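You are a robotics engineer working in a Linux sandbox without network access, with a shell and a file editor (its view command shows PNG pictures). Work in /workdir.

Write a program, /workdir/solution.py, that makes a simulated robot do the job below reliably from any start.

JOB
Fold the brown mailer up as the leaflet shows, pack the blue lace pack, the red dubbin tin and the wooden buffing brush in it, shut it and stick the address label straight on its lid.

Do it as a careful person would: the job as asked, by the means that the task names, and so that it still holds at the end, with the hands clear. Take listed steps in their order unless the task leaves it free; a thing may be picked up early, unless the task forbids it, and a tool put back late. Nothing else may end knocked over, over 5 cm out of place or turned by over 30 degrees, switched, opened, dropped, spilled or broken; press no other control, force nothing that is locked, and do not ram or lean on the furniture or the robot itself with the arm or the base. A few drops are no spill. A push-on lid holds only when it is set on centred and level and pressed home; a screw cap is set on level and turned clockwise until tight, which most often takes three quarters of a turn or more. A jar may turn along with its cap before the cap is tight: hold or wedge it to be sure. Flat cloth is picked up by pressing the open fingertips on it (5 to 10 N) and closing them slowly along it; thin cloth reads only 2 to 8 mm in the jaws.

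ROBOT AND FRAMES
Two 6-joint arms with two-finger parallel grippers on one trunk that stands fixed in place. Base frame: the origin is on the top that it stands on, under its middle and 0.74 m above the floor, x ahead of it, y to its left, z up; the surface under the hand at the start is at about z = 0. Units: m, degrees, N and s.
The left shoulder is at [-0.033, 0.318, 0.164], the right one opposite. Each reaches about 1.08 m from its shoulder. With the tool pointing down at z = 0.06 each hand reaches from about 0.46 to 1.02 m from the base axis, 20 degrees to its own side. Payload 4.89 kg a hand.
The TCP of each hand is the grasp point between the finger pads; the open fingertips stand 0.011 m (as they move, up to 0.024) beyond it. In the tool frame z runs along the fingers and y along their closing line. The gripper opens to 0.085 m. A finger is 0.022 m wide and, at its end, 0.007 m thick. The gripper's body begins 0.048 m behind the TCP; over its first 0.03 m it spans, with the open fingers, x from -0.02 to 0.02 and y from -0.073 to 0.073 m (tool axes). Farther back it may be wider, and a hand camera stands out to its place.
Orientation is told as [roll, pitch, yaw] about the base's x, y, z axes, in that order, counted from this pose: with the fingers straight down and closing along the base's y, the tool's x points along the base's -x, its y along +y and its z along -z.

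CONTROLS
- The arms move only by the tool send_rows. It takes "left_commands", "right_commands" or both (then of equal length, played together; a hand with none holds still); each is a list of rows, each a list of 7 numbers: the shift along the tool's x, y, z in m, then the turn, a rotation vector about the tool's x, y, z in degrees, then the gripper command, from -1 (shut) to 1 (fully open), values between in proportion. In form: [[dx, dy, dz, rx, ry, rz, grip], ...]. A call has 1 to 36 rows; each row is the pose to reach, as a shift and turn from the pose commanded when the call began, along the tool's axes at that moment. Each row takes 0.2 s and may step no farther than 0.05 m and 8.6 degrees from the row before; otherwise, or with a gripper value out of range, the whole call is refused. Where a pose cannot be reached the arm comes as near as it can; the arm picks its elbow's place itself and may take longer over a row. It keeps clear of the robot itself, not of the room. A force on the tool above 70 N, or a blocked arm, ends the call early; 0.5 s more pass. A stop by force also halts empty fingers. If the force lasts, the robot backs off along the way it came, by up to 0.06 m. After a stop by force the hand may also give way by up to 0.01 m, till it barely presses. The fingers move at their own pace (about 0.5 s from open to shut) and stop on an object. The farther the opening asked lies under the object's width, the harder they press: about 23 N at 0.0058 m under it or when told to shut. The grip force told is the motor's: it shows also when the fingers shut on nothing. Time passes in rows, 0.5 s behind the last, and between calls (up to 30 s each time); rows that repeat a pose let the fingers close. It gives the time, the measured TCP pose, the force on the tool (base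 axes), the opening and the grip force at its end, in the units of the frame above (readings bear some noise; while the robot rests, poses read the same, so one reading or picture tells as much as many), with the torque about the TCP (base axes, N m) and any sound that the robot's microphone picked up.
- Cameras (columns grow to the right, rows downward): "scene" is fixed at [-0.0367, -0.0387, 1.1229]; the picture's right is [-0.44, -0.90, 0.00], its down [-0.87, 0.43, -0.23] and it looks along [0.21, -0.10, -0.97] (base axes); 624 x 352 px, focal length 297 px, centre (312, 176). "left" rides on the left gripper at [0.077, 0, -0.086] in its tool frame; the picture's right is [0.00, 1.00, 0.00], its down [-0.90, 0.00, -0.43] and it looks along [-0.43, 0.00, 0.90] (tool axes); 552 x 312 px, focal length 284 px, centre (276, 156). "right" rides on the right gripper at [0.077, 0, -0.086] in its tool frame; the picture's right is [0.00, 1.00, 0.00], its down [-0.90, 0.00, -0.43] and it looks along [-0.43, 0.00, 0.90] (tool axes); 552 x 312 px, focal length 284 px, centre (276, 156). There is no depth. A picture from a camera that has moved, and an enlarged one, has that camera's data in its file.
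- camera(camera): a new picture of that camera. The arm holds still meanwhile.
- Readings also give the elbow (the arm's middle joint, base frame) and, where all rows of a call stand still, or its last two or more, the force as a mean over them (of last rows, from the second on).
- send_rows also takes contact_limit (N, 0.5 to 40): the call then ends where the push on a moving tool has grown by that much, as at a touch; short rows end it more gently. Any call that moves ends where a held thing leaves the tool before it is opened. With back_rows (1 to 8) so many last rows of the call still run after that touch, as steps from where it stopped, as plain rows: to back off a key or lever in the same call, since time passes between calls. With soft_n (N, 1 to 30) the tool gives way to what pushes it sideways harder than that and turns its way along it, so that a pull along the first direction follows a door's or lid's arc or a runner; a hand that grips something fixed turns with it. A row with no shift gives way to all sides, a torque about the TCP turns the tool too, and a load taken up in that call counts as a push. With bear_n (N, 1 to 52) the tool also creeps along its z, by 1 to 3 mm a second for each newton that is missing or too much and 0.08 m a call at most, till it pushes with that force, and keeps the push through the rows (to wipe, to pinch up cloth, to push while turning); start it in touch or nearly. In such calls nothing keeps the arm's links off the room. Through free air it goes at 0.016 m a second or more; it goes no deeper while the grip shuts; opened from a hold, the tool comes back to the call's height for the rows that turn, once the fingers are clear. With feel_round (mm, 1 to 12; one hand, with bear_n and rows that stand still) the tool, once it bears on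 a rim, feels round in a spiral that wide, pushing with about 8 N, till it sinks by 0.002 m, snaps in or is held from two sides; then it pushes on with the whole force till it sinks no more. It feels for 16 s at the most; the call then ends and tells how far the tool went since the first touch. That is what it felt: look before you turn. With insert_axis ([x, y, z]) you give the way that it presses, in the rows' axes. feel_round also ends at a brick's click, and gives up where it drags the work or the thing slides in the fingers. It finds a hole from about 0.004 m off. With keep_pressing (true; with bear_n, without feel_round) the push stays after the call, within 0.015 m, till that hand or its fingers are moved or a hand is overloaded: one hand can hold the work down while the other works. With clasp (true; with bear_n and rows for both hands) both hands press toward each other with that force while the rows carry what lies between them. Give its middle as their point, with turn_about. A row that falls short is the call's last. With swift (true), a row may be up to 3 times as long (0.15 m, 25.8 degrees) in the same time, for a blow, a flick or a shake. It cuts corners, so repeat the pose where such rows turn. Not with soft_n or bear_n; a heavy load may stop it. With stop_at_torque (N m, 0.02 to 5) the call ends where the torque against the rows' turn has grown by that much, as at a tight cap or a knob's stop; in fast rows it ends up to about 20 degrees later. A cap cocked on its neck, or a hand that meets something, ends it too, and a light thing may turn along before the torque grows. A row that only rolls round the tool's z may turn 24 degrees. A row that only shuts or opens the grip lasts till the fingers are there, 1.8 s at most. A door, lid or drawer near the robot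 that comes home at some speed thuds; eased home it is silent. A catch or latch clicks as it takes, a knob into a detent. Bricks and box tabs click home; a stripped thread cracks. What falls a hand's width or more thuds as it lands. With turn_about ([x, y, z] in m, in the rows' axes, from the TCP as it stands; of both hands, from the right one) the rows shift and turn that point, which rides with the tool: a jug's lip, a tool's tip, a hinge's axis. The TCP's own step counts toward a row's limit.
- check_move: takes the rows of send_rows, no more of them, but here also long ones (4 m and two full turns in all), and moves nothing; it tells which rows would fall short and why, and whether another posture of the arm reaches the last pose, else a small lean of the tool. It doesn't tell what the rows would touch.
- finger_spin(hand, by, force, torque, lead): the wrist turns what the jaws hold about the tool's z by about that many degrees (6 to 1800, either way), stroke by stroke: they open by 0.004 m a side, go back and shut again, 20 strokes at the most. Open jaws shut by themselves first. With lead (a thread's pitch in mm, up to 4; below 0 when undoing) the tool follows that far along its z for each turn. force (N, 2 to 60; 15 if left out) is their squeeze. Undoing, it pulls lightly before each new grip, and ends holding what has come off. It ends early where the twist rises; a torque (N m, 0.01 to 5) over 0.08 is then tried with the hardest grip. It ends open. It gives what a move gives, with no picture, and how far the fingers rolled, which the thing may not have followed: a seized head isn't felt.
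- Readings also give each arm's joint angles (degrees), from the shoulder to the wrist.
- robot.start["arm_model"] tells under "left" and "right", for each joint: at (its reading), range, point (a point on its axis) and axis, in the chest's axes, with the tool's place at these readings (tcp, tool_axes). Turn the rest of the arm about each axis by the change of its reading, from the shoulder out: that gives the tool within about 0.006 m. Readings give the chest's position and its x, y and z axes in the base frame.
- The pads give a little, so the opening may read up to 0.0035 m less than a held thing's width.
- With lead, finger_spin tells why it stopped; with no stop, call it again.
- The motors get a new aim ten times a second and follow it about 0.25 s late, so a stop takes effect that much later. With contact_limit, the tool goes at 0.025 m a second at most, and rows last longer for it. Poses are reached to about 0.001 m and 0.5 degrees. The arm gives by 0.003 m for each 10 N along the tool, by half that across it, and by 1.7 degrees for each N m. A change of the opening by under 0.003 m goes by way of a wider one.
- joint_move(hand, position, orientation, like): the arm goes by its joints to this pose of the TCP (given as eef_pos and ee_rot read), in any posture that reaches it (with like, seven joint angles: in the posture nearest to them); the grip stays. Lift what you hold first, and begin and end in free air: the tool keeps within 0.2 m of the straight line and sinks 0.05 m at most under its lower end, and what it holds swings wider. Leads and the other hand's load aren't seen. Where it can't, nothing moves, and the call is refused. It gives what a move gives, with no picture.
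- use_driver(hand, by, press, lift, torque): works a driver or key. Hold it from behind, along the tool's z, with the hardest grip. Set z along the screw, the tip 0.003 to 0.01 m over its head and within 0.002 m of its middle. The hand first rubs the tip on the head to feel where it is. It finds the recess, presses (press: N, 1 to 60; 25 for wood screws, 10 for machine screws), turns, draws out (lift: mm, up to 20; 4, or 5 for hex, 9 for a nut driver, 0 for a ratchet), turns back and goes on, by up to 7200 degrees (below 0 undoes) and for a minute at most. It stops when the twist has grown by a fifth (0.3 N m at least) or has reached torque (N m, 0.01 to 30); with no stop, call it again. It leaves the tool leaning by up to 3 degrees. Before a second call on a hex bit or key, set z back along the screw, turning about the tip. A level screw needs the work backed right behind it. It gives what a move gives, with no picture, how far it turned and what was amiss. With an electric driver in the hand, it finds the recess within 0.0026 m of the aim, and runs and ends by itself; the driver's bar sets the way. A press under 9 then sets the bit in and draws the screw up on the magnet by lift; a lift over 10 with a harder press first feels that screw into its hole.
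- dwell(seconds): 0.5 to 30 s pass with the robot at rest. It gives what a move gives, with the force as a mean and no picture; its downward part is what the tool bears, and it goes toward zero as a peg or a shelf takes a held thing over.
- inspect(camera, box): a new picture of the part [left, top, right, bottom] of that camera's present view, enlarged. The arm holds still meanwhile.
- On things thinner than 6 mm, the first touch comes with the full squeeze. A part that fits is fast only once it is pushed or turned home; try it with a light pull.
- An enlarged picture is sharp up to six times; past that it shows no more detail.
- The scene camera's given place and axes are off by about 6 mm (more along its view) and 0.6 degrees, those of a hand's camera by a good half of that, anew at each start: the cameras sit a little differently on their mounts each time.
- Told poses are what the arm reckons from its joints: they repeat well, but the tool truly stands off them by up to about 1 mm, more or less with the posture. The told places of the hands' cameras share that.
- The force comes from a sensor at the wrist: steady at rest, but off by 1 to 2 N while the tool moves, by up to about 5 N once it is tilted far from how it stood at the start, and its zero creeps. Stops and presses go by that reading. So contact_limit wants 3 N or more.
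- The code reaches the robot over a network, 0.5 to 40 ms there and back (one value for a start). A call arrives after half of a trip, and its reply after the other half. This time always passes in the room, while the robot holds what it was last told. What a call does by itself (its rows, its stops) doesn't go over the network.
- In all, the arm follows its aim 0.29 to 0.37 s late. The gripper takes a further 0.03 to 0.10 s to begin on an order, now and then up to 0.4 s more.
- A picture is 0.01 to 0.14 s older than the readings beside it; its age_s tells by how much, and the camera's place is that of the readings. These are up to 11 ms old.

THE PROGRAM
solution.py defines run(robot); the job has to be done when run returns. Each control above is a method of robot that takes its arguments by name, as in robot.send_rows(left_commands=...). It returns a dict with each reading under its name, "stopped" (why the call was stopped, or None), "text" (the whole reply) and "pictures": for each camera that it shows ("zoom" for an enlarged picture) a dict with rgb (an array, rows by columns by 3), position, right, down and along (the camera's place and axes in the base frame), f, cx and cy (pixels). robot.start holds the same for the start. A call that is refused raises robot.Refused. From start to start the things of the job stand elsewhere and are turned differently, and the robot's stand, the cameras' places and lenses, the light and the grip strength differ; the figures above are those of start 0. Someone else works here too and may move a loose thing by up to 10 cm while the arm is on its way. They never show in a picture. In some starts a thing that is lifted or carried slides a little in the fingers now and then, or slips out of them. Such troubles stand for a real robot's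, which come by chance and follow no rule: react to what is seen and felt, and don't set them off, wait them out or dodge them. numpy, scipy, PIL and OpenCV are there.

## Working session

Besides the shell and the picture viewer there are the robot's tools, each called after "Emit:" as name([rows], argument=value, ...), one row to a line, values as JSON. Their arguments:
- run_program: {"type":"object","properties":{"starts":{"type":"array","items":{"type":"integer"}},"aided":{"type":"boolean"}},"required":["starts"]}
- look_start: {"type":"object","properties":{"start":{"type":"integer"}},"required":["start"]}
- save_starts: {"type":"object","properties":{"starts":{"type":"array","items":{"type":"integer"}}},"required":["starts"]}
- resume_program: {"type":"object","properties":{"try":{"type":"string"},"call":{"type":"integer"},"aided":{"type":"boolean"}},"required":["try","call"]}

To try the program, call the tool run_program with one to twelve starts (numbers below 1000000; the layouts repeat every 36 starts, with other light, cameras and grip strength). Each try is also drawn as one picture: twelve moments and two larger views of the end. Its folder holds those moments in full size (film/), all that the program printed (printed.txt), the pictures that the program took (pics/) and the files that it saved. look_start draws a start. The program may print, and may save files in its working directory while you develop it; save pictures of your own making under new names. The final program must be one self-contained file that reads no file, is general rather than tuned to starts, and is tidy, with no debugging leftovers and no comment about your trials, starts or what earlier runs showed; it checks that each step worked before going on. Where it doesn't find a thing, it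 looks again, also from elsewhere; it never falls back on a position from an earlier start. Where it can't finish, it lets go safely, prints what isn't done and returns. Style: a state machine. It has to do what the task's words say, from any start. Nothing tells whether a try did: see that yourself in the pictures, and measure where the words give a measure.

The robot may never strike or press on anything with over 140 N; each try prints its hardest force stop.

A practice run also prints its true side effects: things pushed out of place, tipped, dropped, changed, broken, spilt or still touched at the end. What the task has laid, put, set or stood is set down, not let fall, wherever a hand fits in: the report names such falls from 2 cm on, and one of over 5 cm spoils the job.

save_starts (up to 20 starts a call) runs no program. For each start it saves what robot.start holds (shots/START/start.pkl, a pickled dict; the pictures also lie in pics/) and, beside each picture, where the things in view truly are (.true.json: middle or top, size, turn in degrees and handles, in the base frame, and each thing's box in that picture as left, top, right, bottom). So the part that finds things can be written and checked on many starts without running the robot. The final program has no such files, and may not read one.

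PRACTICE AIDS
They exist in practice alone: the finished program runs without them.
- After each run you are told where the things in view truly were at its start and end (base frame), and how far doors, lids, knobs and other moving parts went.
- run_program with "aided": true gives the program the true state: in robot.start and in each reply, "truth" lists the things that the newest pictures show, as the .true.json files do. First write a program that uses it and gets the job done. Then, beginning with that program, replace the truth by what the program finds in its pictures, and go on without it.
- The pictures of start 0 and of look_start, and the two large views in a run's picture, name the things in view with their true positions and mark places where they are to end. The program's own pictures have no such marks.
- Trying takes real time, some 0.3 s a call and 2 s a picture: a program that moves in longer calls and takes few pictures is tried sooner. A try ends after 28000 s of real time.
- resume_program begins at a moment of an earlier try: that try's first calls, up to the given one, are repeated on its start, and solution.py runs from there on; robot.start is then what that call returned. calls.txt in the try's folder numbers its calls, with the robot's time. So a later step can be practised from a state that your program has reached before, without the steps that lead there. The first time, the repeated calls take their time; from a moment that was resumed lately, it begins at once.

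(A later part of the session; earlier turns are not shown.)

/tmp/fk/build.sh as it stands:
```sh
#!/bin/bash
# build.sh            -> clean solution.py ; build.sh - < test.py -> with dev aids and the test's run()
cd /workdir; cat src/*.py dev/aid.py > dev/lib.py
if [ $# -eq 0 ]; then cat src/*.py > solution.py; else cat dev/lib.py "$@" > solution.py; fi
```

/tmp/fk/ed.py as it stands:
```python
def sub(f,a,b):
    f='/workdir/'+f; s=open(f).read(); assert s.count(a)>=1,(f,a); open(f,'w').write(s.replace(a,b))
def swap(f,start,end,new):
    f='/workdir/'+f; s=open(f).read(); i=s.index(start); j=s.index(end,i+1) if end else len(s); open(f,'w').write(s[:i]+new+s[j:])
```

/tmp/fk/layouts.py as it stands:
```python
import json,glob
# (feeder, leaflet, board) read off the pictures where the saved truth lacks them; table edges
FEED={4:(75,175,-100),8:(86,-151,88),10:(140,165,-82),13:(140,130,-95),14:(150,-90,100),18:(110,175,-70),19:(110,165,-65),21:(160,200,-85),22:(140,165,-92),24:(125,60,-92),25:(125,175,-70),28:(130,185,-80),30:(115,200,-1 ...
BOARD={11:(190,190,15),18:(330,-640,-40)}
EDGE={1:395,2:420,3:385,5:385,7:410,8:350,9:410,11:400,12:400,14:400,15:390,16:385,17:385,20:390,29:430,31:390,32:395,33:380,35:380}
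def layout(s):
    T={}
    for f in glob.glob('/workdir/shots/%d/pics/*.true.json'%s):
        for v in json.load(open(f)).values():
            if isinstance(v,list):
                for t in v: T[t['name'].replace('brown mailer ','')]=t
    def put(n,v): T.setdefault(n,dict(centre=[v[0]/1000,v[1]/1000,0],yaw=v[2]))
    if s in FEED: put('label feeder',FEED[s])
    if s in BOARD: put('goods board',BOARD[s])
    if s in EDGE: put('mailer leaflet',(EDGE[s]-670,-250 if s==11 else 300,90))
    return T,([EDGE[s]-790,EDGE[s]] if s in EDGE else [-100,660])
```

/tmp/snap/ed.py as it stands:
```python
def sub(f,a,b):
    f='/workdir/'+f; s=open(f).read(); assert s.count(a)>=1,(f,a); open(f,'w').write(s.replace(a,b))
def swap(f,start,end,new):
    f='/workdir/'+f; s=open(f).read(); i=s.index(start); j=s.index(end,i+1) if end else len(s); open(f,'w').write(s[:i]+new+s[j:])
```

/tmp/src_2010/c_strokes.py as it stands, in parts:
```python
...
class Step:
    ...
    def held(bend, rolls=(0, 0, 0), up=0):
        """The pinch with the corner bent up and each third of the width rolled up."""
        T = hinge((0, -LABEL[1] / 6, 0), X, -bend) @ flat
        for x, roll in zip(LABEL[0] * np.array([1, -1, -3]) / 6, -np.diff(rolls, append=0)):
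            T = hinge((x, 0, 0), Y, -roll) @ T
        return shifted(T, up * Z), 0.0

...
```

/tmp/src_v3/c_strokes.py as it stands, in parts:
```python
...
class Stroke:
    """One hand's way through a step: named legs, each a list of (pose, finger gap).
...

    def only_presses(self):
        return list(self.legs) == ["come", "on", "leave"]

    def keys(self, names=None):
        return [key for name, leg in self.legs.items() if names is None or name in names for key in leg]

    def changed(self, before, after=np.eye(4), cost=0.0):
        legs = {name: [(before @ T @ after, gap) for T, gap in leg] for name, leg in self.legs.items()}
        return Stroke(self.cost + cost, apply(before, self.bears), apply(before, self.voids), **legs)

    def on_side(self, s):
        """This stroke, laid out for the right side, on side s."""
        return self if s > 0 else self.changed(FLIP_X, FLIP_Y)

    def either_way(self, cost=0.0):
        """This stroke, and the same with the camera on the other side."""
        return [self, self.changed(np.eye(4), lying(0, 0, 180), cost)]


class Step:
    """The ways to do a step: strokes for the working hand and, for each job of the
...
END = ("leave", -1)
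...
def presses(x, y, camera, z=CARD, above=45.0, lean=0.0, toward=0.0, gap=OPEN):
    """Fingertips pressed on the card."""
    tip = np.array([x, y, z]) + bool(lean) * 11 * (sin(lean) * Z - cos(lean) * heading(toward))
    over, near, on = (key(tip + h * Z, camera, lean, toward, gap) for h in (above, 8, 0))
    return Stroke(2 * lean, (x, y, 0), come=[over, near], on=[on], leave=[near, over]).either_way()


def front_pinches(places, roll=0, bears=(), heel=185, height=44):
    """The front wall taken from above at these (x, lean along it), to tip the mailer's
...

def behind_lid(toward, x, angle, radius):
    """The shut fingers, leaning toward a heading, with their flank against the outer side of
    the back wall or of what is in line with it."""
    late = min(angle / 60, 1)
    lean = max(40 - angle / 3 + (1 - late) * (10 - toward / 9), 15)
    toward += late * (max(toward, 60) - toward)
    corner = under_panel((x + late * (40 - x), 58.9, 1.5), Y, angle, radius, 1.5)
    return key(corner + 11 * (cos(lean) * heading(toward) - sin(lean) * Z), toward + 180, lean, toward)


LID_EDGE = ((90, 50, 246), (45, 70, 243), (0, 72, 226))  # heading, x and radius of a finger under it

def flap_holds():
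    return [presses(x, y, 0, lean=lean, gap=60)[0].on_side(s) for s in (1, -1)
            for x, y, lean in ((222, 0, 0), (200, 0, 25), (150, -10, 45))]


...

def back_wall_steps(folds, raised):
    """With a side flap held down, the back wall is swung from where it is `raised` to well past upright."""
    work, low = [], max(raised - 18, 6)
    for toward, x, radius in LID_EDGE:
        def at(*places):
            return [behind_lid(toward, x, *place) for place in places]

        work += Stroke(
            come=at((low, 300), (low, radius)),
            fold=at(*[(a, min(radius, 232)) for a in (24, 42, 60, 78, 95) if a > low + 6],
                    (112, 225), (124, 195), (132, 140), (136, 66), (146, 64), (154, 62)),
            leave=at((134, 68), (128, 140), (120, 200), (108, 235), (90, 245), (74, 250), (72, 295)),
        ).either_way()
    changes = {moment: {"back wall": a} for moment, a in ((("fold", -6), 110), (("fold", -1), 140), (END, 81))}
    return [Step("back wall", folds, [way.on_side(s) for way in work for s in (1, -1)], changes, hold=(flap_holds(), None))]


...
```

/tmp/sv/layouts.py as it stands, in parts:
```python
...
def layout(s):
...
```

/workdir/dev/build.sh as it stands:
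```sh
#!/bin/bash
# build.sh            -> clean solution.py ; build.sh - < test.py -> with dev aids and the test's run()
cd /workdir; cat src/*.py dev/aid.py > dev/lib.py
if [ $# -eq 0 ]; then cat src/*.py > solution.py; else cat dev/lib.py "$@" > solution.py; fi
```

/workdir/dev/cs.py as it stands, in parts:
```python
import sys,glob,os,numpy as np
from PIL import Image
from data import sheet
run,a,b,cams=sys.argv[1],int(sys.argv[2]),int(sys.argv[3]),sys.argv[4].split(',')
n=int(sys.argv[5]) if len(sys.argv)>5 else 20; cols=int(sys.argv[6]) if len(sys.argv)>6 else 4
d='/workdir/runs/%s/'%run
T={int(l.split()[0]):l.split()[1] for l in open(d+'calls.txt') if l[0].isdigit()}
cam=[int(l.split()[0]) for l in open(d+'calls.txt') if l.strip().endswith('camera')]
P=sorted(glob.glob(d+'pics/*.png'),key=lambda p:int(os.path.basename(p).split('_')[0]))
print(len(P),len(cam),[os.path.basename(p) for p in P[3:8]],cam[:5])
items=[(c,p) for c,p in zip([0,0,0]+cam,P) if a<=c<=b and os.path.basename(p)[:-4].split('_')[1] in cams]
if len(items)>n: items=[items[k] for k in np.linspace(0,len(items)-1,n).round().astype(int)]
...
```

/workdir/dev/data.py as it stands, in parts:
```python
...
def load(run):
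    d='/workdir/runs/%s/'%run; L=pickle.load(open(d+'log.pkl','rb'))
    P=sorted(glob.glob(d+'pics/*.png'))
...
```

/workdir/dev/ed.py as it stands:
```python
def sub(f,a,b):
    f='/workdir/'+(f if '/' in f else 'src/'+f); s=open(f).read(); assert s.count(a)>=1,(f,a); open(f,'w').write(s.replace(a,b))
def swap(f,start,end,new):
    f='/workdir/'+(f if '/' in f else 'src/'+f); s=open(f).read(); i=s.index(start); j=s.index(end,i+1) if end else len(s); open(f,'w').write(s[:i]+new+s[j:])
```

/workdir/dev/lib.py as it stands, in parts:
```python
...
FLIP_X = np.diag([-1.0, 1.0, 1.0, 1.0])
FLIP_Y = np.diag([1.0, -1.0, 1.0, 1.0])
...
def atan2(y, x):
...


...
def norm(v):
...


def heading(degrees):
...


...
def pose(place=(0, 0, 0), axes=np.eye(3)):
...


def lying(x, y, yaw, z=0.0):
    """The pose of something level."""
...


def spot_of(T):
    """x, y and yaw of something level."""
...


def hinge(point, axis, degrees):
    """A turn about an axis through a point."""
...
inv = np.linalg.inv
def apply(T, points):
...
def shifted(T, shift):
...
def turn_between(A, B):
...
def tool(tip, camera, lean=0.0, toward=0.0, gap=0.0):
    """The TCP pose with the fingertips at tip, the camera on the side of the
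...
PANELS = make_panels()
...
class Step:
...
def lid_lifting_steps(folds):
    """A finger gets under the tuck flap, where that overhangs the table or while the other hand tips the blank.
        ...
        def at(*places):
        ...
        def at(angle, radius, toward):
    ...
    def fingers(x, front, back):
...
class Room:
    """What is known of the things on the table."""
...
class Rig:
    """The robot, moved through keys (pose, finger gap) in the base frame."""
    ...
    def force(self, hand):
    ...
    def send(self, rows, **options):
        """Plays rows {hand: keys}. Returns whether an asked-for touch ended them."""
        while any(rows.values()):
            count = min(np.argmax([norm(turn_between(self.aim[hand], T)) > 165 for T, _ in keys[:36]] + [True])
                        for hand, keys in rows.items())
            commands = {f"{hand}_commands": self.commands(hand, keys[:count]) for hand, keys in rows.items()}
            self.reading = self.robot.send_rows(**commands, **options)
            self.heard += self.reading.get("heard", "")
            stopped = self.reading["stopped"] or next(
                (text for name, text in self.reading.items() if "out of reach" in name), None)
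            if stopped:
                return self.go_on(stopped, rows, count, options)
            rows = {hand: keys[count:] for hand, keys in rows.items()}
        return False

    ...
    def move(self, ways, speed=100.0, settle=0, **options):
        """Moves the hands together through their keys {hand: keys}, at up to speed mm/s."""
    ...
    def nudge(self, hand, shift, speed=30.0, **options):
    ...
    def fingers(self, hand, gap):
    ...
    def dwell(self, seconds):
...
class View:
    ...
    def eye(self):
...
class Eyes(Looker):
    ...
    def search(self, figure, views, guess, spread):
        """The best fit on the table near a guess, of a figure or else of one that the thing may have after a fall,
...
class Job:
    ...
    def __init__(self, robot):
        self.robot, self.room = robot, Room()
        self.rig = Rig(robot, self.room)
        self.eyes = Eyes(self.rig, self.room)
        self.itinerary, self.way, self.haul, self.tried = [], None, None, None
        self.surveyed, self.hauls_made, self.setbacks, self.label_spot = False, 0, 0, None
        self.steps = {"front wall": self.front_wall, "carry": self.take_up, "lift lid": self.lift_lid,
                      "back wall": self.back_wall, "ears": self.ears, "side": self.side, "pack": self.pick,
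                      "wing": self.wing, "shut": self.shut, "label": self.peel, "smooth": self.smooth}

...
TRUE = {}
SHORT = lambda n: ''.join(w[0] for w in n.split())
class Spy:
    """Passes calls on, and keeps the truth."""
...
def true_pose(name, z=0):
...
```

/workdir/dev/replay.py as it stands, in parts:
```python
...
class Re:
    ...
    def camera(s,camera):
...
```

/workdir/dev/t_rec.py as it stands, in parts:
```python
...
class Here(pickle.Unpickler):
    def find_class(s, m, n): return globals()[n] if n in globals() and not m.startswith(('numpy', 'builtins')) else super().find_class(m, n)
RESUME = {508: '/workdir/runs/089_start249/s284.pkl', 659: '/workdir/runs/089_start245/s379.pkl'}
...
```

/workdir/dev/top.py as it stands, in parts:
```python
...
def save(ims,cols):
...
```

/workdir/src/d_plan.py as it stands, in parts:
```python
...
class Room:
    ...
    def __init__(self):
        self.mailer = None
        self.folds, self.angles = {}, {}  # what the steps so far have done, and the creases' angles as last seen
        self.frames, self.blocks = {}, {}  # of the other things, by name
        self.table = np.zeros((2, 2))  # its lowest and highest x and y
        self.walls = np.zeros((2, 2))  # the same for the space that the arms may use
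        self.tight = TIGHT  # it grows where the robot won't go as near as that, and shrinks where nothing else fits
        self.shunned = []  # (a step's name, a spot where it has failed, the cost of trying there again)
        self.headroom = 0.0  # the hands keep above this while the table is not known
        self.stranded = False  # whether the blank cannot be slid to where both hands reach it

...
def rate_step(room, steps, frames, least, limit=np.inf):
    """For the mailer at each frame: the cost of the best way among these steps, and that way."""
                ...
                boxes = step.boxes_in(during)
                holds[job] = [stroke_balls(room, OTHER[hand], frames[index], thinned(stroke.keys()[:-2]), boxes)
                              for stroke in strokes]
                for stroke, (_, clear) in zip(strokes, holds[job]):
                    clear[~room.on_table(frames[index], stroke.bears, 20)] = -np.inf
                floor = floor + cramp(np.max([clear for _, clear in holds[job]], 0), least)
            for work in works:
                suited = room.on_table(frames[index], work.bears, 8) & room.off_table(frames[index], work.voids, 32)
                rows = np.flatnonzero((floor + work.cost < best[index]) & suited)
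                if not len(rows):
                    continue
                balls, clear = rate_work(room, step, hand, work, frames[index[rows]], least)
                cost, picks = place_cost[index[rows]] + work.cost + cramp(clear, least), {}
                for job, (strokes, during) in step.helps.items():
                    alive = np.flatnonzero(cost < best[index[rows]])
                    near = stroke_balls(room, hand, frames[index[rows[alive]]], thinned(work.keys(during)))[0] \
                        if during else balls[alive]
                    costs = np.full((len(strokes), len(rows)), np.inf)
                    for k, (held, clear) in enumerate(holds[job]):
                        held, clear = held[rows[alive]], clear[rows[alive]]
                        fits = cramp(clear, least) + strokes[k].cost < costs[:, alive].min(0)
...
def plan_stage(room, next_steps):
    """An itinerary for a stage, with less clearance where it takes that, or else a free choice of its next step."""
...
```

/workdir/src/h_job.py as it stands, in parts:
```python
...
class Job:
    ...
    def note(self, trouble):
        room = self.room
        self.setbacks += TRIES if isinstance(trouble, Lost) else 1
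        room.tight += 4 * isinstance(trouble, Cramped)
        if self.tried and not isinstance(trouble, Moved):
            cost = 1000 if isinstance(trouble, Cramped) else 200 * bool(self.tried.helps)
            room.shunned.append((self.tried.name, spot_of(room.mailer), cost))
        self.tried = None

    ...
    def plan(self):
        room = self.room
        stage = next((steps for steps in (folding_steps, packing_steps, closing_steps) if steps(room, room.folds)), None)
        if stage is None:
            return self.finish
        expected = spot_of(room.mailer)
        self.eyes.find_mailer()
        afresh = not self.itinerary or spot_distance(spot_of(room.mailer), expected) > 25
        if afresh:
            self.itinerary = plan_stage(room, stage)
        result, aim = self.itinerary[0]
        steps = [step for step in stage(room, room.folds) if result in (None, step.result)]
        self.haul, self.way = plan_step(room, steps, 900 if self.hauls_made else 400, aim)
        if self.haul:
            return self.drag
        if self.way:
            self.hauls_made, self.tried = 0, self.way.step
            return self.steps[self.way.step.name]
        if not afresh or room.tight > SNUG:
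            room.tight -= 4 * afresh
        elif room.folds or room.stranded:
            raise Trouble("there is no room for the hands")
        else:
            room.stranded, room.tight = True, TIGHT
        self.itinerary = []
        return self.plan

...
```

Emit:
resume_program(try="103_start278", call=95, aided=true)

```text
start 278: the program ran to its end; ended at 283 s after 10 calls; force stops 0; side effects: none; picture: runs/106_start278/film.png
truly, at the start (base frame, m): brown mailer middle [0.053, -0.673, 0.002], turned -96.0 degrees; blue lace pack middle [0.348, -0.928, 0.018], turned 103.0 degrees; brown mailer inside top [0.057, -0.674, 0.003], turned -96.0 degrees; red dubbin tin middle [0.26, -0.949, 0.018], turned 99.0 degrees; wooden buffing brush middle [0.175, -0.979, 0.019], turned 110.0 degrees; address label middle [0.138, -0.174, 0.075], turned -117.0 degrees; goods board middle [0.261, -0.954, 0.005], turned 107.0 degrees; brown mailer right lid wing middle [0.232, -0.815, 0.002], turned to 0.0 degrees (shut 90.0, open 0.0); brown mailer tuck flap middle [0.337, -0.705, 0.002], turned to -0.0 degrees (shut 90.0, open 0.0); brown mailer lid middle [0.246, -0.695, 0.002], turned to -0.0 degrees (shut 90.0, open 0.0); brown mailer right back ear middle [0.135, -0.81, 0.002], turned to 0.0 degrees (shut 90.0, open 0.0); brown mailer back wall middle [0.15, -0.684, 0.002], turned to -0.0 degrees (shut 90.0, open 0.0); brown mailer right wall top middle [0.033, -0.856, 0.002], turned to 0.0 degrees (shut 90.0, open 0.0); brown mailer right outer wall middle [0.037, -0.814, 0.002], turned to -0.0 degrees (shut 90.0, open 0.0); brown mailer right inner wall middle [0.028, -0.897, 0.002], turned to 0.0 degrees (shut 90.0, open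 0.0); brown mailer left lid wing middle [0.259, -0.575, 0.002], turned to 0.0 degrees (shut 90.0, open 0.0)
truly, at the end (base frame, m): brown mailer middle [0.343, 0.12, 0.002], turned -63.0 degrees; blue lace pack middle [0.348, -0.928, 0.018], turned 103.0 degrees; brown mailer inside top [0.346, 0.122, 0.003], turned -63.0 degrees; red dubbin tin middle [0.26, -0.949, 0.018], turned 99.0 degrees; wooden buffing brush middle [0.175, -0.979, 0.019], turned 110.0 degrees; address label middle [0.138, -0.174, 0.075], turned -117.0 degrees; brown mailer left lid wing middle [0.459, 0.316, 0.002], turned to 0.1 degrees (shut 90.0, open 0.0); brown mailer front wall middle [0.284, 0.091, 0.039], turned to 80.6 degrees (shut 90.0, open 0.0); brown mailer left front ear middle [0.227, 0.203, 0.038], turned to -1.2 degrees (shut 90.0, open 0.0); brown mailer tuck flap middle [0.597, 0.251, 0.002], turned to 0.9 degrees (shut 90.0, open 0.0); brown mailer lid middle [0.515, 0.209, 0.002], turned to 0.0 degrees (shut 90.0, open 0.0); brown mailer left outer wall middle [0.278, 0.247, 0.002], turned to 0.2 degrees (shut 90.0, open 0.0); brown mailer left back ear middle [0.37, 0.277, 0.002], turned to 0.1 degrees (shut 90.0, open 0.0); brown mailer right front ear middle [0.342, -0.022, 0.038], turned to -1.1 degrees (shut 90.0, open 0.0); brown mailer left wall top middle [0.259, 0.284, 0.002], turned to -0.2 degrees (shut 90.0, open 0.0); brown mailer back wall middle [0.429, 0.165, 0.002], turned to -0.1 degrees (shut 90.0, open 0.0)
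truly, parts that move: brown mailer right lid wing turns from 90 (shut) to 0 (open) degrees: 0 at the start, 0 to 0 on the way, 0 at the end; brown mailer tuck flap turns from 90 (shut) to 0 (open) degrees: -0 at the start, -0 to 1.1 on the way, 0.9 at the end; brown mailer lid turns from 90 (shut) to 0 (open) degrees: -0 at the start, -0 to 1.6 on the way, 0 at the end; brown mailer right back ear turns from 90 (shut) to 0 (open) degrees: 0 at the start, 0 to 0 on the way, 0 at the end; brown mailer back wall turns from 90 (shut) to 0 (open) degrees: -0 at the start, -0.1 to 2.1 on the way, -0.1 at the end; brown mailer right wall top turns from 90 (shut) to 0 (open) degrees: 0 at the start, 0 to 0 on the way, 0 at the end; brown mailer right outer wall turns from 90 (shut) to 0 (open) degrees: -0 at the start, -0 to -0 on the way, -0 at the end; brown mailer right inner wall turns from 90 (shut) to 0 (open) degrees: 0 at the start, 0 to 0 on the way, 0 at the end
[337.6 123.4 -59.9]
untipped [338. 122. -60.] 3 -80,285,11 fw=93 bw=2
released [343. 120. -63.] 0 -98,277,11 fw=81 bw=-0
left it [343. 120. -63.] 0 -98,277,11 fw=81 bw=-0
later [343. 120. -63.] 0 -98,277,11 fw=81 bw=-0
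```

```bash
cd /workdir/dev; sed -n 117,136p ../runs/103_start287/calls.txt | sed 's/ s / /; s/send_rows/S/' | tr '\n' ';'; echo; sed -n 150,168p ../runs/103_start287/calls.txt | sed 's/ s / /; s/send_rows/S/' | tr '\n' ';'; echo; sed -n 104,122p ../runs/103_start282/calls.txt | sed 's/ s / /; s/send_rows/S/' | tr '\n' ';'; echo; python -c "
from layouts import layout
print(layout(30)[1][0].ravel(),layout(35)[1][0].ravel())"; python cs.py 103_start287 112 142 left,right,scene 8 4; cp ../pics/m.png /tmp/a.png; python cs.py 103_start282 110 130 left,right,scene 8 4; python -c "
from PIL import Image; import numpy as np
Image.fromarray(np.vstack([np.array(Image.open(p).convert('RGB')) for p in ('/tmp/a.png','../pics/m.png')])).save('../pics/m.png')"
cat > t_look.py <<'E'
def V(v): return ','.join('%.0f' % x for x in v)
def run(robot):
    R = Spy(robot); R.start = R.dwell(seconds=0.5); room = Room(); rig = Rig(R, room); rig.gap = dict(left=0.0, right=0.0)
    def show(t):
        R.camera(camera='right')
        M = true_pose('brown mailer')
        print(t, np.round(spot_of(M), 1), TRUE['brown mailer'].get('tilt'), V(apply(inv(M) @ rig.at('left'), (0, 0, 24))), ' '.join('%s=%.0f' % (SHORT(k), TRUE[k]['now']) for k in ('front wall', 'back wall')))
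    H = hinge((185, 0, 0), Y, 11); down = tool((-45, -58.9, 44), 0)
    M = min((rig.at('right') @ F @ inv(H @ down) for F in (np.eye(4), lying(0, 0, 180))), key=lambda M: abs(spot_of(M)[2] + 60))
    M = lying(*spot_of(M)); tipped = rig.at('right'); flat = M @ inv(H) @ inv(M) @ tipped
    rig.move({'left': [(M @ pose((5, 0, 3)) @ hinge((-70, 285, 19), Y, -12) @ inv(M) @ rig.at('left'), 0)]}, 60)
    rig.move({'right': [(flat, 0)]}, 30); show('untipped')
    rig.fingers('right', 60); show('released')
    rig.nudge('right', 56 * Z, 150)
    rig.dwell(6); show('later')
E
./build.sh dev/t_look.py
```

```text
117 270.6 S;118 273.2 S;119 278.5 S;120 278.5 camera;121 278.5 camera;122 278.6 camera;123 280.1 S;124 282.2 S;125 282.2 camera;126 282.2 camera;127 282.3 check_move;128 285.7 S;129 287.9 S;130 289.2 S;131 290.7 S;132 290.8 camera;133 290.8 camera;134 290.8 camera;135 294.2 S;136 294.2 camera;
150 344.2 S;151 344.3 camera;152 344.3 camera;153 344.4 camera;154 349.4 S;155 351.3 S;156 354.3 S;157 354.3 camera;158 354.4 camera;159 355.9 S;160 358.0 S;161 358.0 camera;162 358.0 camera;163 358.1 check_move;164 361.5 S;165 366.8 S;166 372.3 dwell;167 375.7 S;168 376.8 S;
104 272.6 S;105 275.8 S;106 275.8 camera;107 275.9 camera;108 277.4 S;109 278.8 S;110 280.5 S;111 280.5 camera;112 280.5 camera;113 280.6 camera;114 280.6 check_move;115 284.1 S;116 289.3 S;117 294.8 dwell;118 298.3 S;119 299.4 S;120 300.3 S;121 300.3 camera;122 300.3 camera;
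[-140. -875.  670. 1125.] [ -470. -1030.   340.   970.]
199 196 ['003_left.png', '005_left.png', '008_left.png', '010_left.png', '014_left.png'] [2, 4, 6, 8, 11]
271 268 ['003_left.png', '005_left.png', '008_left.png', '010_left.png', '014_left.png'] [2, 4, 6, 8, 11]
```

Emit:
resume_program(try="103_start278", call=95, aided=true)

```text
start 278: the program ran to its end; ended at 286 s after 9 calls; force stops 0; side effects: kit box flap is still touched; picture: runs/107_start278/film.png
truly, at the start (base frame, m): brown mailer middle [0.053, -0.673, 0.002], turned -96.0 degrees; blue lace pack middle [0.348, -0.928, 0.018], turned 103.0 degrees; brown mailer inside top [0.057, -0.674, 0.003], turned -96.0 degrees; red dubbin tin middle [0.26, -0.949, 0.018], turned 99.0 degrees; wooden buffing brush middle [0.175, -0.979, 0.019], turned 110.0 degrees; address label middle [0.138, -0.174, 0.075], turned -117.0 degrees; goods board middle [0.261, -0.954, 0.005], turned 107.0 degrees; brown mailer right lid wing middle [0.232, -0.815, 0.002], turned to 0.0 degrees (shut 90.0, open 0.0); brown mailer tuck flap middle [0.337, -0.705, 0.002], turned to -0.0 degrees (shut 90.0, open 0.0); brown mailer lid middle [0.246, -0.695, 0.002], turned to -0.0 degrees (shut 90.0, open 0.0); brown mailer right back ear middle [0.135, -0.81, 0.002], turned to 0.0 degrees (shut 90.0, open 0.0); brown mailer back wall middle [0.15, -0.684, 0.002], turned to -0.0 degrees (shut 90.0, open 0.0); brown mailer right wall top middle [0.033, -0.856, 0.002], turned to 0.0 degrees (shut 90.0, open 0.0); brown mailer right outer wall middle [0.037, -0.814, 0.002], turned to -0.0 degrees (shut 90.0, open 0.0); brown mailer right inner wall middle [0.028, -0.897, 0.002], turned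 to 0.0 degrees (shut 90.0, open 0.0); brown mailer left lid wing middle [0.259, -0.575, 0.002], turned to 0.0 degrees (shut 90.0, open 0.0)
truly, at the end (base frame, m): brown mailer middle [0.338, 0.122, 0.005], turned -60.0 degrees; blue lace pack middle [0.348, -0.928, 0.018], turned 103.0 degrees; brown mailer inside top [0.341, 0.124, 0.007], turned -60.0 degrees; red dubbin tin middle [0.26, -0.949, 0.018], turned 99.0 degrees; wooden buffing brush middle [0.175, -0.979, 0.019], turned 110.0 degrees; address label middle [0.138, -0.174, 0.075], turned -117.0 degrees; brown mailer front wall middle [0.28, 0.089, 0.039], turned to 80.5 degrees (shut 90.0, open 0.0); brown mailer tuck flap middle [0.585, 0.263, 0.035], turned to 1.1 degrees (shut 90.0, open 0.0); brown mailer left lid wing middle [0.445, 0.322, 0.024], turned to 0.1 degrees (shut 90.0, open 0.0); brown mailer left front ear middle [0.217, 0.198, 0.038], turned to -1.2 degrees (shut 90.0, open 0.0); brown mailer lid middle [0.505, 0.218, 0.023], turned to 1.7 degrees (shut 90.0, open 0.0); brown mailer left outer wall middle [0.268, 0.246, 0.005], turned to -0.3 degrees (shut 90.0, open 0.0); brown mailer left wall top middle [0.247, 0.282, 0.005], turned to -0.3 degrees (shut 90.0, open 0.0); brown mailer right front ear middle [0.342, -0.021, 0.038], turned to -1.1 degrees (shut 90.0, open 0.0); brown mailer left back ear middle [0.359, 0.28, 0.013], turned to 0.1 degrees (shut 90.0, open 0.0); brown mailer back wall middle [0.423, 0.171, 0.012], turned to 2.2 degrees (shut 90.0, open 0.0)
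truly, parts that move: brown mailer right lid wing turns from 90 (shut) to 0 (open) degrees: 0 at the start, 0 to 0 on the way, 0 at the end; brown mailer tuck flap turns from 90 (shut) to 0 (open) degrees: -0 at the start, -0 to 1.1 on the way, 1.1 at the end; brown mailer lid turns from 90 (shut) to 0 (open) degrees: -0 at the start, -0 to 1.7 on the way, 1.7 at the end; brown mailer right back ear turns from 90 (shut) to 0 (open) degrees: 0 at the start, 0 to 0 on the way, 0 at the end; brown mailer back wall turns from 90 (shut) to 0 (open) degrees: -0 at the start, -0 to 2.2 on the way, 2.2 at the end; brown mailer right wall top turns from 90 (shut) to 0 (open) degrees: 0 at the start, 0 to 0 on the way, 0 at the end; brown mailer right outer wall turns from 90 (shut) to 0 (open) degrees: -0 at the start, -0 to -0 on the way, -0 at the end; brown mailer right inner wall turns from 90 (shut) to 0 (open) degrees: 0 at the start, 0 to 0 on the way, 0 at the end
untipped [338. 122. -60.] 3 -72,285,13 fw=93 bw=2
released [338. 122. -60.] 3 -72,285,13 fw=80 bw=2
later [338. 122. -60.] 3 -72,285,13 fw=80 bw=2
```

View /workdir/pics/m.png

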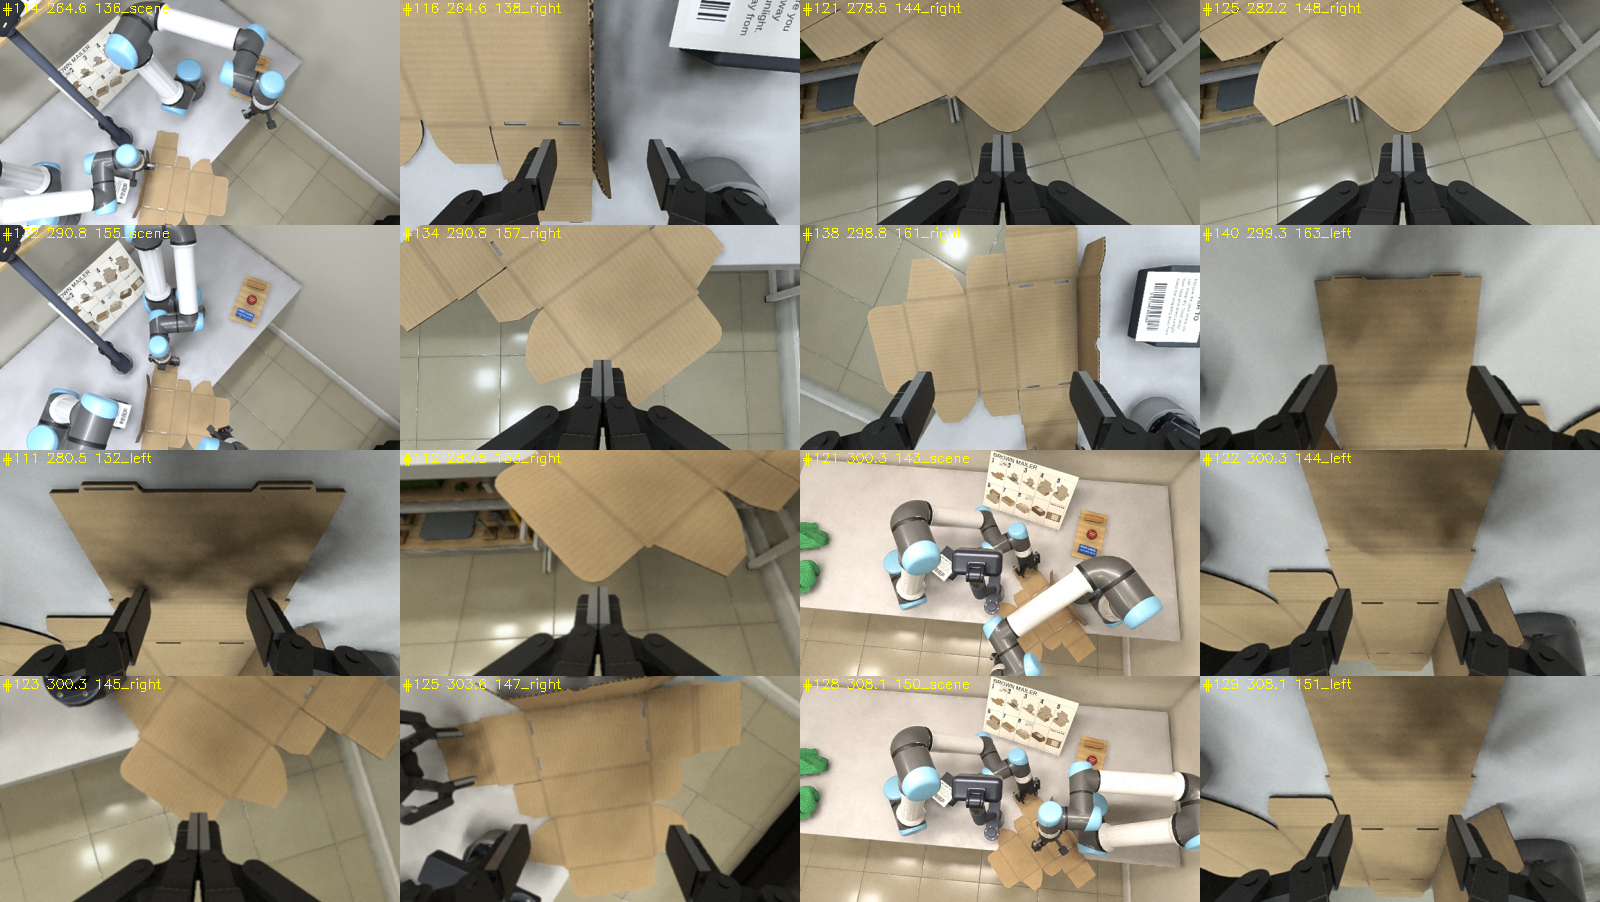

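```bash
cd /workdir/dev; cat > t_look.py <<'E'
def V(v): return ','.join('%.0f' % x for x in v)
def run(robot):
    R = Spy(robot); R.start = R.dwell(seconds=0.5); room = Room(); rig = Rig(R, room); rig.gap['right'] = 0.0
    def show(t):
        R.camera(camera='right')
        M = true_pose('brown mailer')
        print(t, np.round(spot_of(M), 1), TRUE['brown mailer'].get('tilt'), V(apply(inv(M) @ rig.at('right'), (0, 0, 24))), V(rig.force('right')), V(rig.force('left')), ' '.join('%s=%.0f%s' % (SHORT(k), TRUE[k]['now'], '?' * (k not in R.fresh)) for k in PANELS if abs(TRUE.get(k, {}).get('now') or 0) > 1))
    R.camera(camera='left'); show('rest')
    works = lid_lifting_steps({'front wall': 80}); works = works[1].work + works[3].work
    M = true_pose('brown mailer'); print('left', V(apply(inv(M) @ rig.at('left'), (0, 0, 20))))
    off = lambda w: norm(turn_between(M @ w.legs['rest'][0][0], rig.at('right'))) + norm((M @ w.legs['rest'][0][0] - rig.at('right'))[:3, 3])
    w = min(works, key=off); B = lying(*spot_of(rig.at('right') @ inv(w.legs['rest'][0][0])))
    print('work', works.index(w), off(w), 'believed', spot_of(B), V(apply(w.legs['rest'][0][0], (0, 0, 24))))
    for k, (T, g) in enumerate(w.legs['lift']):
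        rig.move({'right': [(B @ T, g)]}, 125); show(15 * k + 15)
E
./build.sh dev/t_look.py
```

```text
(no output)
```

Emit:
resume_program(try="103_start282", call=115, aided=true)

```text
start 282: the program ran to its end; ended at 295 s after 19 calls; force stops 0; side effects: kit box right inner is still touched; picture: runs/108_start282/film.png
truly, at the start (base frame, m): brown mailer middle [0.014, -0.224, 0.002], turned -70.0 degrees; blue lace pack middle [0.257, -0.444, 0.018], turned -104.0 degrees; brown mailer inside top [0.017, -0.222, 0.003], turned -70.0 degrees; red dubbin tin middle [0.345, -0.465, 0.018], turned -108.0 degrees; wooden buffing brush middle [0.434, -0.476, 0.019], turned -97.0 degrees; address label middle [0.09, 0.25, 0.075], turned -124.0 degrees; mailer leaflet middle [0.509, -0.123, 0.133], turned -105.0 degrees; brown mailer right lid wing middle [0.236, -0.273, 0.002], turned to 0.0 degrees (shut 90.0, open 0.0); goods board middle [0.346, -0.46, 0.005], turned -100.0 degrees; brown mailer tuck flap middle [0.283, -0.128, 0.002], turned to -0.0 degrees (shut 90.0, open 0.0); brown mailer lid middle [0.196, -0.159, 0.002], turned to -0.0 degrees (shut 90.0, open 0.0); brown mailer right back ear middle [0.147, -0.311, 0.002], turned to 0.0 degrees (shut 90.0, open 0.0); brown mailer back wall middle [0.106, -0.191, 0.002], turned to -0.0 degrees (shut 90.0, open 0.0); brown mailer left lid wing middle [0.155, -0.045, 0.002], turned to 0.0 degrees (shut 90.0, open 0.0)
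truly, at the end (base frame, m): brown mailer middle [-0.043, -0.283, 0.002], turned 39.0 degrees; blue lace pack middle [0.257, -0.444, 0.018], turned -104.0 degrees; brown mailer inside top [-0.046, -0.28, 0.003], turned 39.0 degrees; red dubbin tin middle [0.345, -0.465, 0.018], turned -108.0 degrees; wooden buffing brush middle [0.434, -0.476, 0.019], turned -97.0 degrees; address label middle [0.09, 0.25, 0.075], turned -124.0 degrees; brown mailer right wall top middle [0.099, -0.167, 0.001], turned to -0.8 degrees (shut 90.0, open 0.0); brown mailer right inner wall middle [0.131, -0.141, 0.001], turned to 1.0 degrees (shut 90.0, open 0.0); brown mailer right outer wall middle [0.067, -0.194, 0.002], turned to -0.2 degrees (shut 90.0, open 0.0); brown mailer right front ear middle [0.099, -0.267, 0.038], turned to -38.0 degrees (shut 90.0, open 0.0); brown mailer right back ear middle [-0.006, -0.129, 0.002], turned to 0.8 degrees (shut 90.0, open 0.0); brown mailer front wall middle [-0.005, -0.331, 0.04], turned to 86.9 degrees (shut 90.0, open 0.0); brown mailer left front ear middle [-0.098, -0.415, 0.038], turned to -15.4 degrees (shut 90.0, open 0.0); brown mailer right lid wing middle [-0.071, -0.057, 0.002], turned to 0.7 degrees (shut 90.0, open 0.0); brown mailer back wall middle [-0.105, -0.208, 0.002], turned to -0.1 degrees (shut 90.0, open 0.0); brown mailer left outer wall middle [-0.153, -0.373, 0.002], turned to 0.1 degrees (shut 90.0, open 0.0)
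truly, parts that move: brown mailer right lid wing turns from 90 (shut) to 0 (open) degrees: 0 at the start, 0 to 0.7 on the way, 0.7 at the end; brown mailer tuck flap turns from 90 (shut) to 0 (open) degrees: -0 at the start, -0 to 2.4 on the way, 0.5 at the end; brown mailer lid turns from 90 (shut) to 0 (open) degrees: -0 at the start, -0 to 6.2 on the way, 0.1 at the end; brown mailer right back ear turns from 90 (shut) to 0 (open) degrees: 0 at the start, 0 to 0.8 on the way, 0.8 at the end; brown mailer back wall turns from 90 (shut) to 0 (open) degrees: -0 at the start, -0.1 to 4 on the way, -0.1 at the end; brown mailer left lid wing turns from 90 (shut) to 0 (open) degrees: 0 at the start, -0.5 to 0.1 on the way, -0.5 at the end; brown mailer left inner wall turns from 90 (shut) to 0 (open) degrees: 0 at the start, 0 to 0 on the way, -0 at the end; brown mailer left back ear turns from 90 (shut) to 0 (open) degrees: 0 at the start, -0.5 to 0.2 on the way, -0.5 at the end
rest [ -43. -283.   39.] 2 -74,307,13 -1,-2,-3 -2,1,23 fw=87 bw=4? l=3 rfe=-38 row=1 riw=1 lfe=-15?
left 189,0,5
work 8 1.43379939267655 believed [ -43.5 -283.4   39.1] -73,307,14
15 [ -42. -282.   39.] 8 -70,301,57 -1,-0,-4 -2,2,23 fw=87 bw=4? l=6 tf=2 rfe=-38 row=4 rwt=2 riw=2 lfe=-15?
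30 [ -35. -277.   39.] 22 -72,276,115 -2,-1,-3 -2,2,23 fw=87 bw=4? l=6 tf=2 rfe=-38 row=8 rwt=7 riw=7 lfe=-15?
45 [ -43. -283.   39.] 0 -54,237,165 -0,-0,-2 -2,1,23 fw=87 bw=4? rfe=-38 lfe=-15?
60 [ -43. -283.   39.] 0 -46,187,201 -1,-0,-2 -2,1,24 fw=87 rfe=-38 lfe=-15?
75 [ -43. -283.   39.] 0 -46,129,224 -1,-0,-1 -2,1,24 fw=87 rfe=-38 lfe=-15?
90 [ -43. -283.   39.] 0 -46,69,229 -0,0,-1 -2,1,24 fw=87 rfe=-38 lfe=-15
105 [ -43. -283.   39.] 0 -46,10,219 -1,-0,-1 -2,2,24 fw=87 rfe=-38 lfe=-15
120 [ -43. -283.   39.] 0 -47,-44,194 -0,0,-1 -2,2,24 fw=87 rfe=-38 lfe=-15
```

```bash
cd /workdir/dev; cat > ll.py <<'E'
import glob,pickle,re,collections,lib
from lib import *
class Here(pickle.Unpickler):
    def find_class(s, m, n): return getattr(lib,n) if hasattr(lib,n) and not m.startswith(('numpy', 'builtins')) else super().find_class(m, n)
C=collections.defaultdict(list)
for f in sorted(glob.glob('/workdir/runs/0[89]*/trace.txt')):
    L=[l for l in open(f) if l[0]=='#']
    for a,b in zip(L,L[1:]):
        if ' lift_lid' in a and ' verify' in b:
            try: w=Here(open(f[:-9]+'s%s.pkl'%b.split()[0][1:],'rb')).load()['job']['way']
            except Exception as e: continue
            T=w.legs['rest'][0][0]; p=apply(T,(0,0,24)); h=apply(w.helps['hold'].legs['on'][0][0],(0,0,18))
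            tw=round(atan2(-T[1,2],abs(T[0,2]))/45)*45; bw=re.search(r' bw=(\S+)',b)
            C['tip' if 'tip' in w.helps else 'over',tw,int(round(h[0]*np.sign(p[0]),-1))].append(f.split('/')[3].replace('_start',':')+('FAIL' if '!!' in b else '')+'=%s'%(bw and bw[1]))
for k in sorted(C): print(k,' '.join(C[k]))
E
timeout 60 python ll.py
```

```text
Traceback (most recent call last):
  File "/workdir/dev/ll.py", line 12, in <module>
    T=w.legs['rest'][0][0]; p=apply(T,(0,0,24)); h=apply(w.helps['hold'].legs['on'][0][0],(0,0,18))
                                                         ~~~~~~~^^^^^^^^
KeyError: 'hold'
```

```bash
cd /workdir/dev; sed -i "s/            T=w.legs/            if 'hold' not in w.helps: continue\n            T=w.legs/" ll.py; timeout 60 python ll.py
```

```text
('over', 90, -190) 085:155=58 089:227=58
('over', 90, 40) 088:210=44
('over', 90, 140) 088:195=57 088:212=58 089:231=58 089:245=58 089:247=58
('over', 90, 190) 087:192=0/57 088:196=58 088:197=0/56 088:200=58 089:218=58 092:219=58 092:223=58
('tip', 90, -220) 092:239=None
('tip', 90, -190) 085:150=55 085:154=57 085:162=57 085:166=58 085:167=None 085:169=58 087:205=57 088:204=57 088:207=58 089:216=58 089:226=58 089:243=58 089:246=58 092:220=57 092:229=58 092:234=55 092:238=57 092:241=57
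('tip', 90, 140) 088:194=58
('tip', 90, 190) 085:157=58 085:168=58 085:171=58 085:172=58 085:178=58 088:208=57 089:222=58 089:249=58 089:250=58 092:235=55 092:237=58 092:240=58 092:244=57
```

```bash
cd /workdir/dev; python - <<'E'
from ed import *
sub('c_strokes.py','def behind_lid(toward, x, angle, radius):','def behind_lid(toward, x, angle, radius, flatter=0.0):')
sub('c_strokes.py','(10 - toward / 9), 15)','(10 - toward / 9 + flatter), 15)')
swap('c_strokes.py','def flap_holds():','def back_wall_steps','''def flap_holds(side=1, across=0.0):
    """Presses on either side flap. Those across from `side` cost that much more."""
    return [presses(x, y, 0, lean=lean, gap=60)[0].on_side(s).changed(np.eye(4), cost=across * (s != side))
            for s in (1, -1) for x, y, lean in ((222, 0, 0), (200, 0, 25), (150, -10, 45))]


def lid_lifting_steps(folds):
    """A finger gets under the tuck flap, where that overhangs the table or while the other hand tips the blank.
    It swings the lid and the back wall up with a side flap held down, or less far with the floor held.
    A finger from the side is second best: a loose blank swivels off it unless it lies flatter,
    and one that is held across from it rolls up as a whole."""
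    def strokes(edge, low, top, rest, flatter):
        toward, x, radius = edge
        at, low = functools.partial(behind_lid, toward, x - flatter / 2, flatter=flatter), low + flatter / 6
        under, gap = at(low, radius)
        come = [shifted(under, d * heading(toward) + h * Z) for d, h in ((32, 48 - 4.5 * min(low, 4)), (30, 0))]
        come = [shifted(T, flatter / 2 * X) for T in come] + [under]
        return Stroke(
            cost=450 * (toward < 90 and low > 0 and not flatter),
            voids=[(x, 59 + radius, 0), come[1][:3, 3]] * (low < 0),
            come=[(T, gap) for T in come],
            rest=[at(max(low, 5), radius)],
            lift=[at(a, min(radius, 246 - a / 6)) for a in (*range(15, top, 15), top)],
            leave=[at(a, 247 - a / 7) for a in np.linspace(top - 20, rest - 16, 4)] + [at(rest - 14, 300)],
        ).either_way()

    floor_holds = [presses(x, -15, 270, above=100, lean=12, toward=270)[0] for x in (-40, 40)]
    steps = []
    for sideways, on_floor, s in itertools.product((False, True), (False, True), (1, -1)):
        holds, top, rest = (floor_holds, 100, 40) if on_floor else (flap_holds(s, 600 * sideways), 120, 56)
        changes = {moment: {"back wall": a} for moment, a in
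                   ((("lift", 0), 15), (("lift", 3), 60), (("lift", -1), top - 10), (END, rest))}
        tips = front_pinches([(-45, 0), (45, 0), (-45 * s, -20 * s)], 11 * s, [(-150 * s, 205, 0), (-200 * s, 0, 0)])
        for low, helps in ((4, dict(hold=(holds, ("rest", "lift", "leave")), tip=(tips, ("come", "rest")))),
                           (-10, dict(hold=(holds, None)))):
            ways = [way.on_side(s) for flatter in ((12, 0) if sideways and low > 0 else (0,))
                    for edge in (LID_EDGE[1:] if sideways else LID_EDGE[:1])
                    for way in strokes(edge, low, top, rest, flatter)]
            steps.append(Step("lift lid", folds, ways, changes, 120 * on_floor + 200 * sideways, **helps))
    return steps


''')
sub('c_strokes.py','''    def only_presses(self):''','''    def mark(self):
        """What tells this stroke from others."""
        return self.keys()[0][0].tobytes()

    def only_presses(self):''')
sub('d_plan.py','''        self.headroom = 0.0''','''        self.failed = []  # the marks of the strokes that have failed; each repeat adds to a stroke's cost
        self.headroom = 0.0''')
sub('d_plan.py','''                rows = np.flatnonzero((floor + work.cost < best[index]) & suited)''','''                work_cost = work.cost + 400 * max(room.failed.count(work.mark()) - 1, 0)
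                rows = np.flatnonzero((floor + work_cost < best[index]) & suited)''')
sub('d_plan.py','place_cost[index[rows]] + work.cost + cramp','place_cost[index[rows]] + work_cost + cramp')
sub('h_job.py','''            room.shunned.append((self.tried.name, spot_of(room.mailer), cost))
''','''            room.shunned.append((self.tried.step.name, spot_of(room.mailer), cost))
            room.failed += [self.tried.work.mark()] * bool(self.tried.helps)
''')
sub('h_job.py','self.hauls_made, self.tried = 0, self.way.step','self.hauls_made, self.tried = 0, self.way')
E
grep -n "tried" ../src/*.py; ./build.sh
cat > c32.py <<'E'
from fake import *
V=lambda v:','.join('%.0f'%x for x in v)
def desc(w):
    T=w.legs['rest'][0][0]; p=apply(T,(0,0,24)); h=apply(w.helps['hold'].legs['on'][0][0],(0,0,18))
    return w.hand,'tip' if 'tip' in w.helps else 'over','toward',round(atan2(-T[1,2],abs(T[0,2]))/45)*45,'lean',int(np.degrees(np.arccos(-T[2,2]))),'hold',int(round(h[0]*np.sign(p[0]),-1))
for a in sys.argv[1:]:
    if a=='26':
        room=pickle.load(open('/tmp/c26.pkl','rb'))[0]; room.mailer=lying(398,40,0); room.stranded=False; room.folds={'front wall':80}
    else: room=pickle.load(open(a,'rb'))['room']
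    room.failed=[]; t=time.time()
    it=plan_stage(room,folding_steps); print(a,room.tight,[(list(r)[-1],V(s)) for r,s in it],'%.0fs'%(time.time()-t))
    c,w=rate_step(room,lid_lifting_steps(room.folds),lying(*it[0][1])[None],room.tight); print('  ',c,desc(w[0]),flush=True)
E
export OMP_NUM_THREADS=1; timeout 70 python c32.py 26 /tmp/rp/103_start287/104_plan.pkl & timeout 70 python c32.py /tmp/rp/103_start282/78_plan.pkl; wait
```

```text
../src/h_job.py:26:        self.itinerary, self.way, self.haul, self.tried = [], None, None, None
../src/h_job.py:46:        if self.tried and not isinstance(trouble, Moved):
../src/h_job.py:47:            cost = 1000 if isinstance(trouble, Cramped) else 200 * bool(self.tried.helps)
../src/h_job.py:48:            room.shunned.append((self.tried.step.name, spot_of(room.mailer), cost))
../src/h_job.py:49:            room.failed += [self.tried.work.mark()] * bool(self.tried.helps)
../src/h_job.py:50:        self.tried = None
../src/h_job.py:128:            self.hauls_made, self.tried = 0, self.way
../src/h_job.py:402:        self.itinerary, self.setbacks, self.tried, self.rig.heard = self.itinerary[1:], 0, None, ""
/tmp/rp/103_start282/78_plan.pkl -2.0 [('back wall', '-40,-288,41'), ('back wall', '300,12,89'), ('right back ear', '400,392,89'), ('left back ear', '440,392,641'), ('left inner wall', '440,392,641'), ('right inner wall', '380,372,989')] 49s
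   [2943.7] ('right', 'over', 'toward', 45, 'lean', 42, 'hold', -190)
```

```bash
cd /workdir/dev; python - <<'E'
from ed import *
swap('dev/t_look.py','    works = lid','',"""    M = lying(-43.5, -283.4, 39.1)
    pl = lambda k: M @ FLIP_X @ k[0] @ FLIP_Y
    F = min((np.eye(4), lying(0, 0, 180)), key=lambda F: norm(turn_between(pl(behind_lid(45, 70, 5, 243)) @ F, rig.at('right'))))
    for A in ((15, 30), (45, 60), (75, 90, 105, 120)):
        rig.move({'right': [(pl(behind_lid(45, 40, a, min(243, 246 - a / 6))) @ F, 0) for a in A]}, 125); show(A[-1])
""")
sub('dev/t_look.py',"    R.camera(camera='left'); show('rest')\n","")
E
./build.sh dev/t_look.py; (OMP_NUM_THREADS=1 timeout 200 python c32.py /tmp/rp/103_start287/104_plan.pkl 26 > /tmp/c32.txt 2>&1 &); sleep 1
```

```text
(no output)
```

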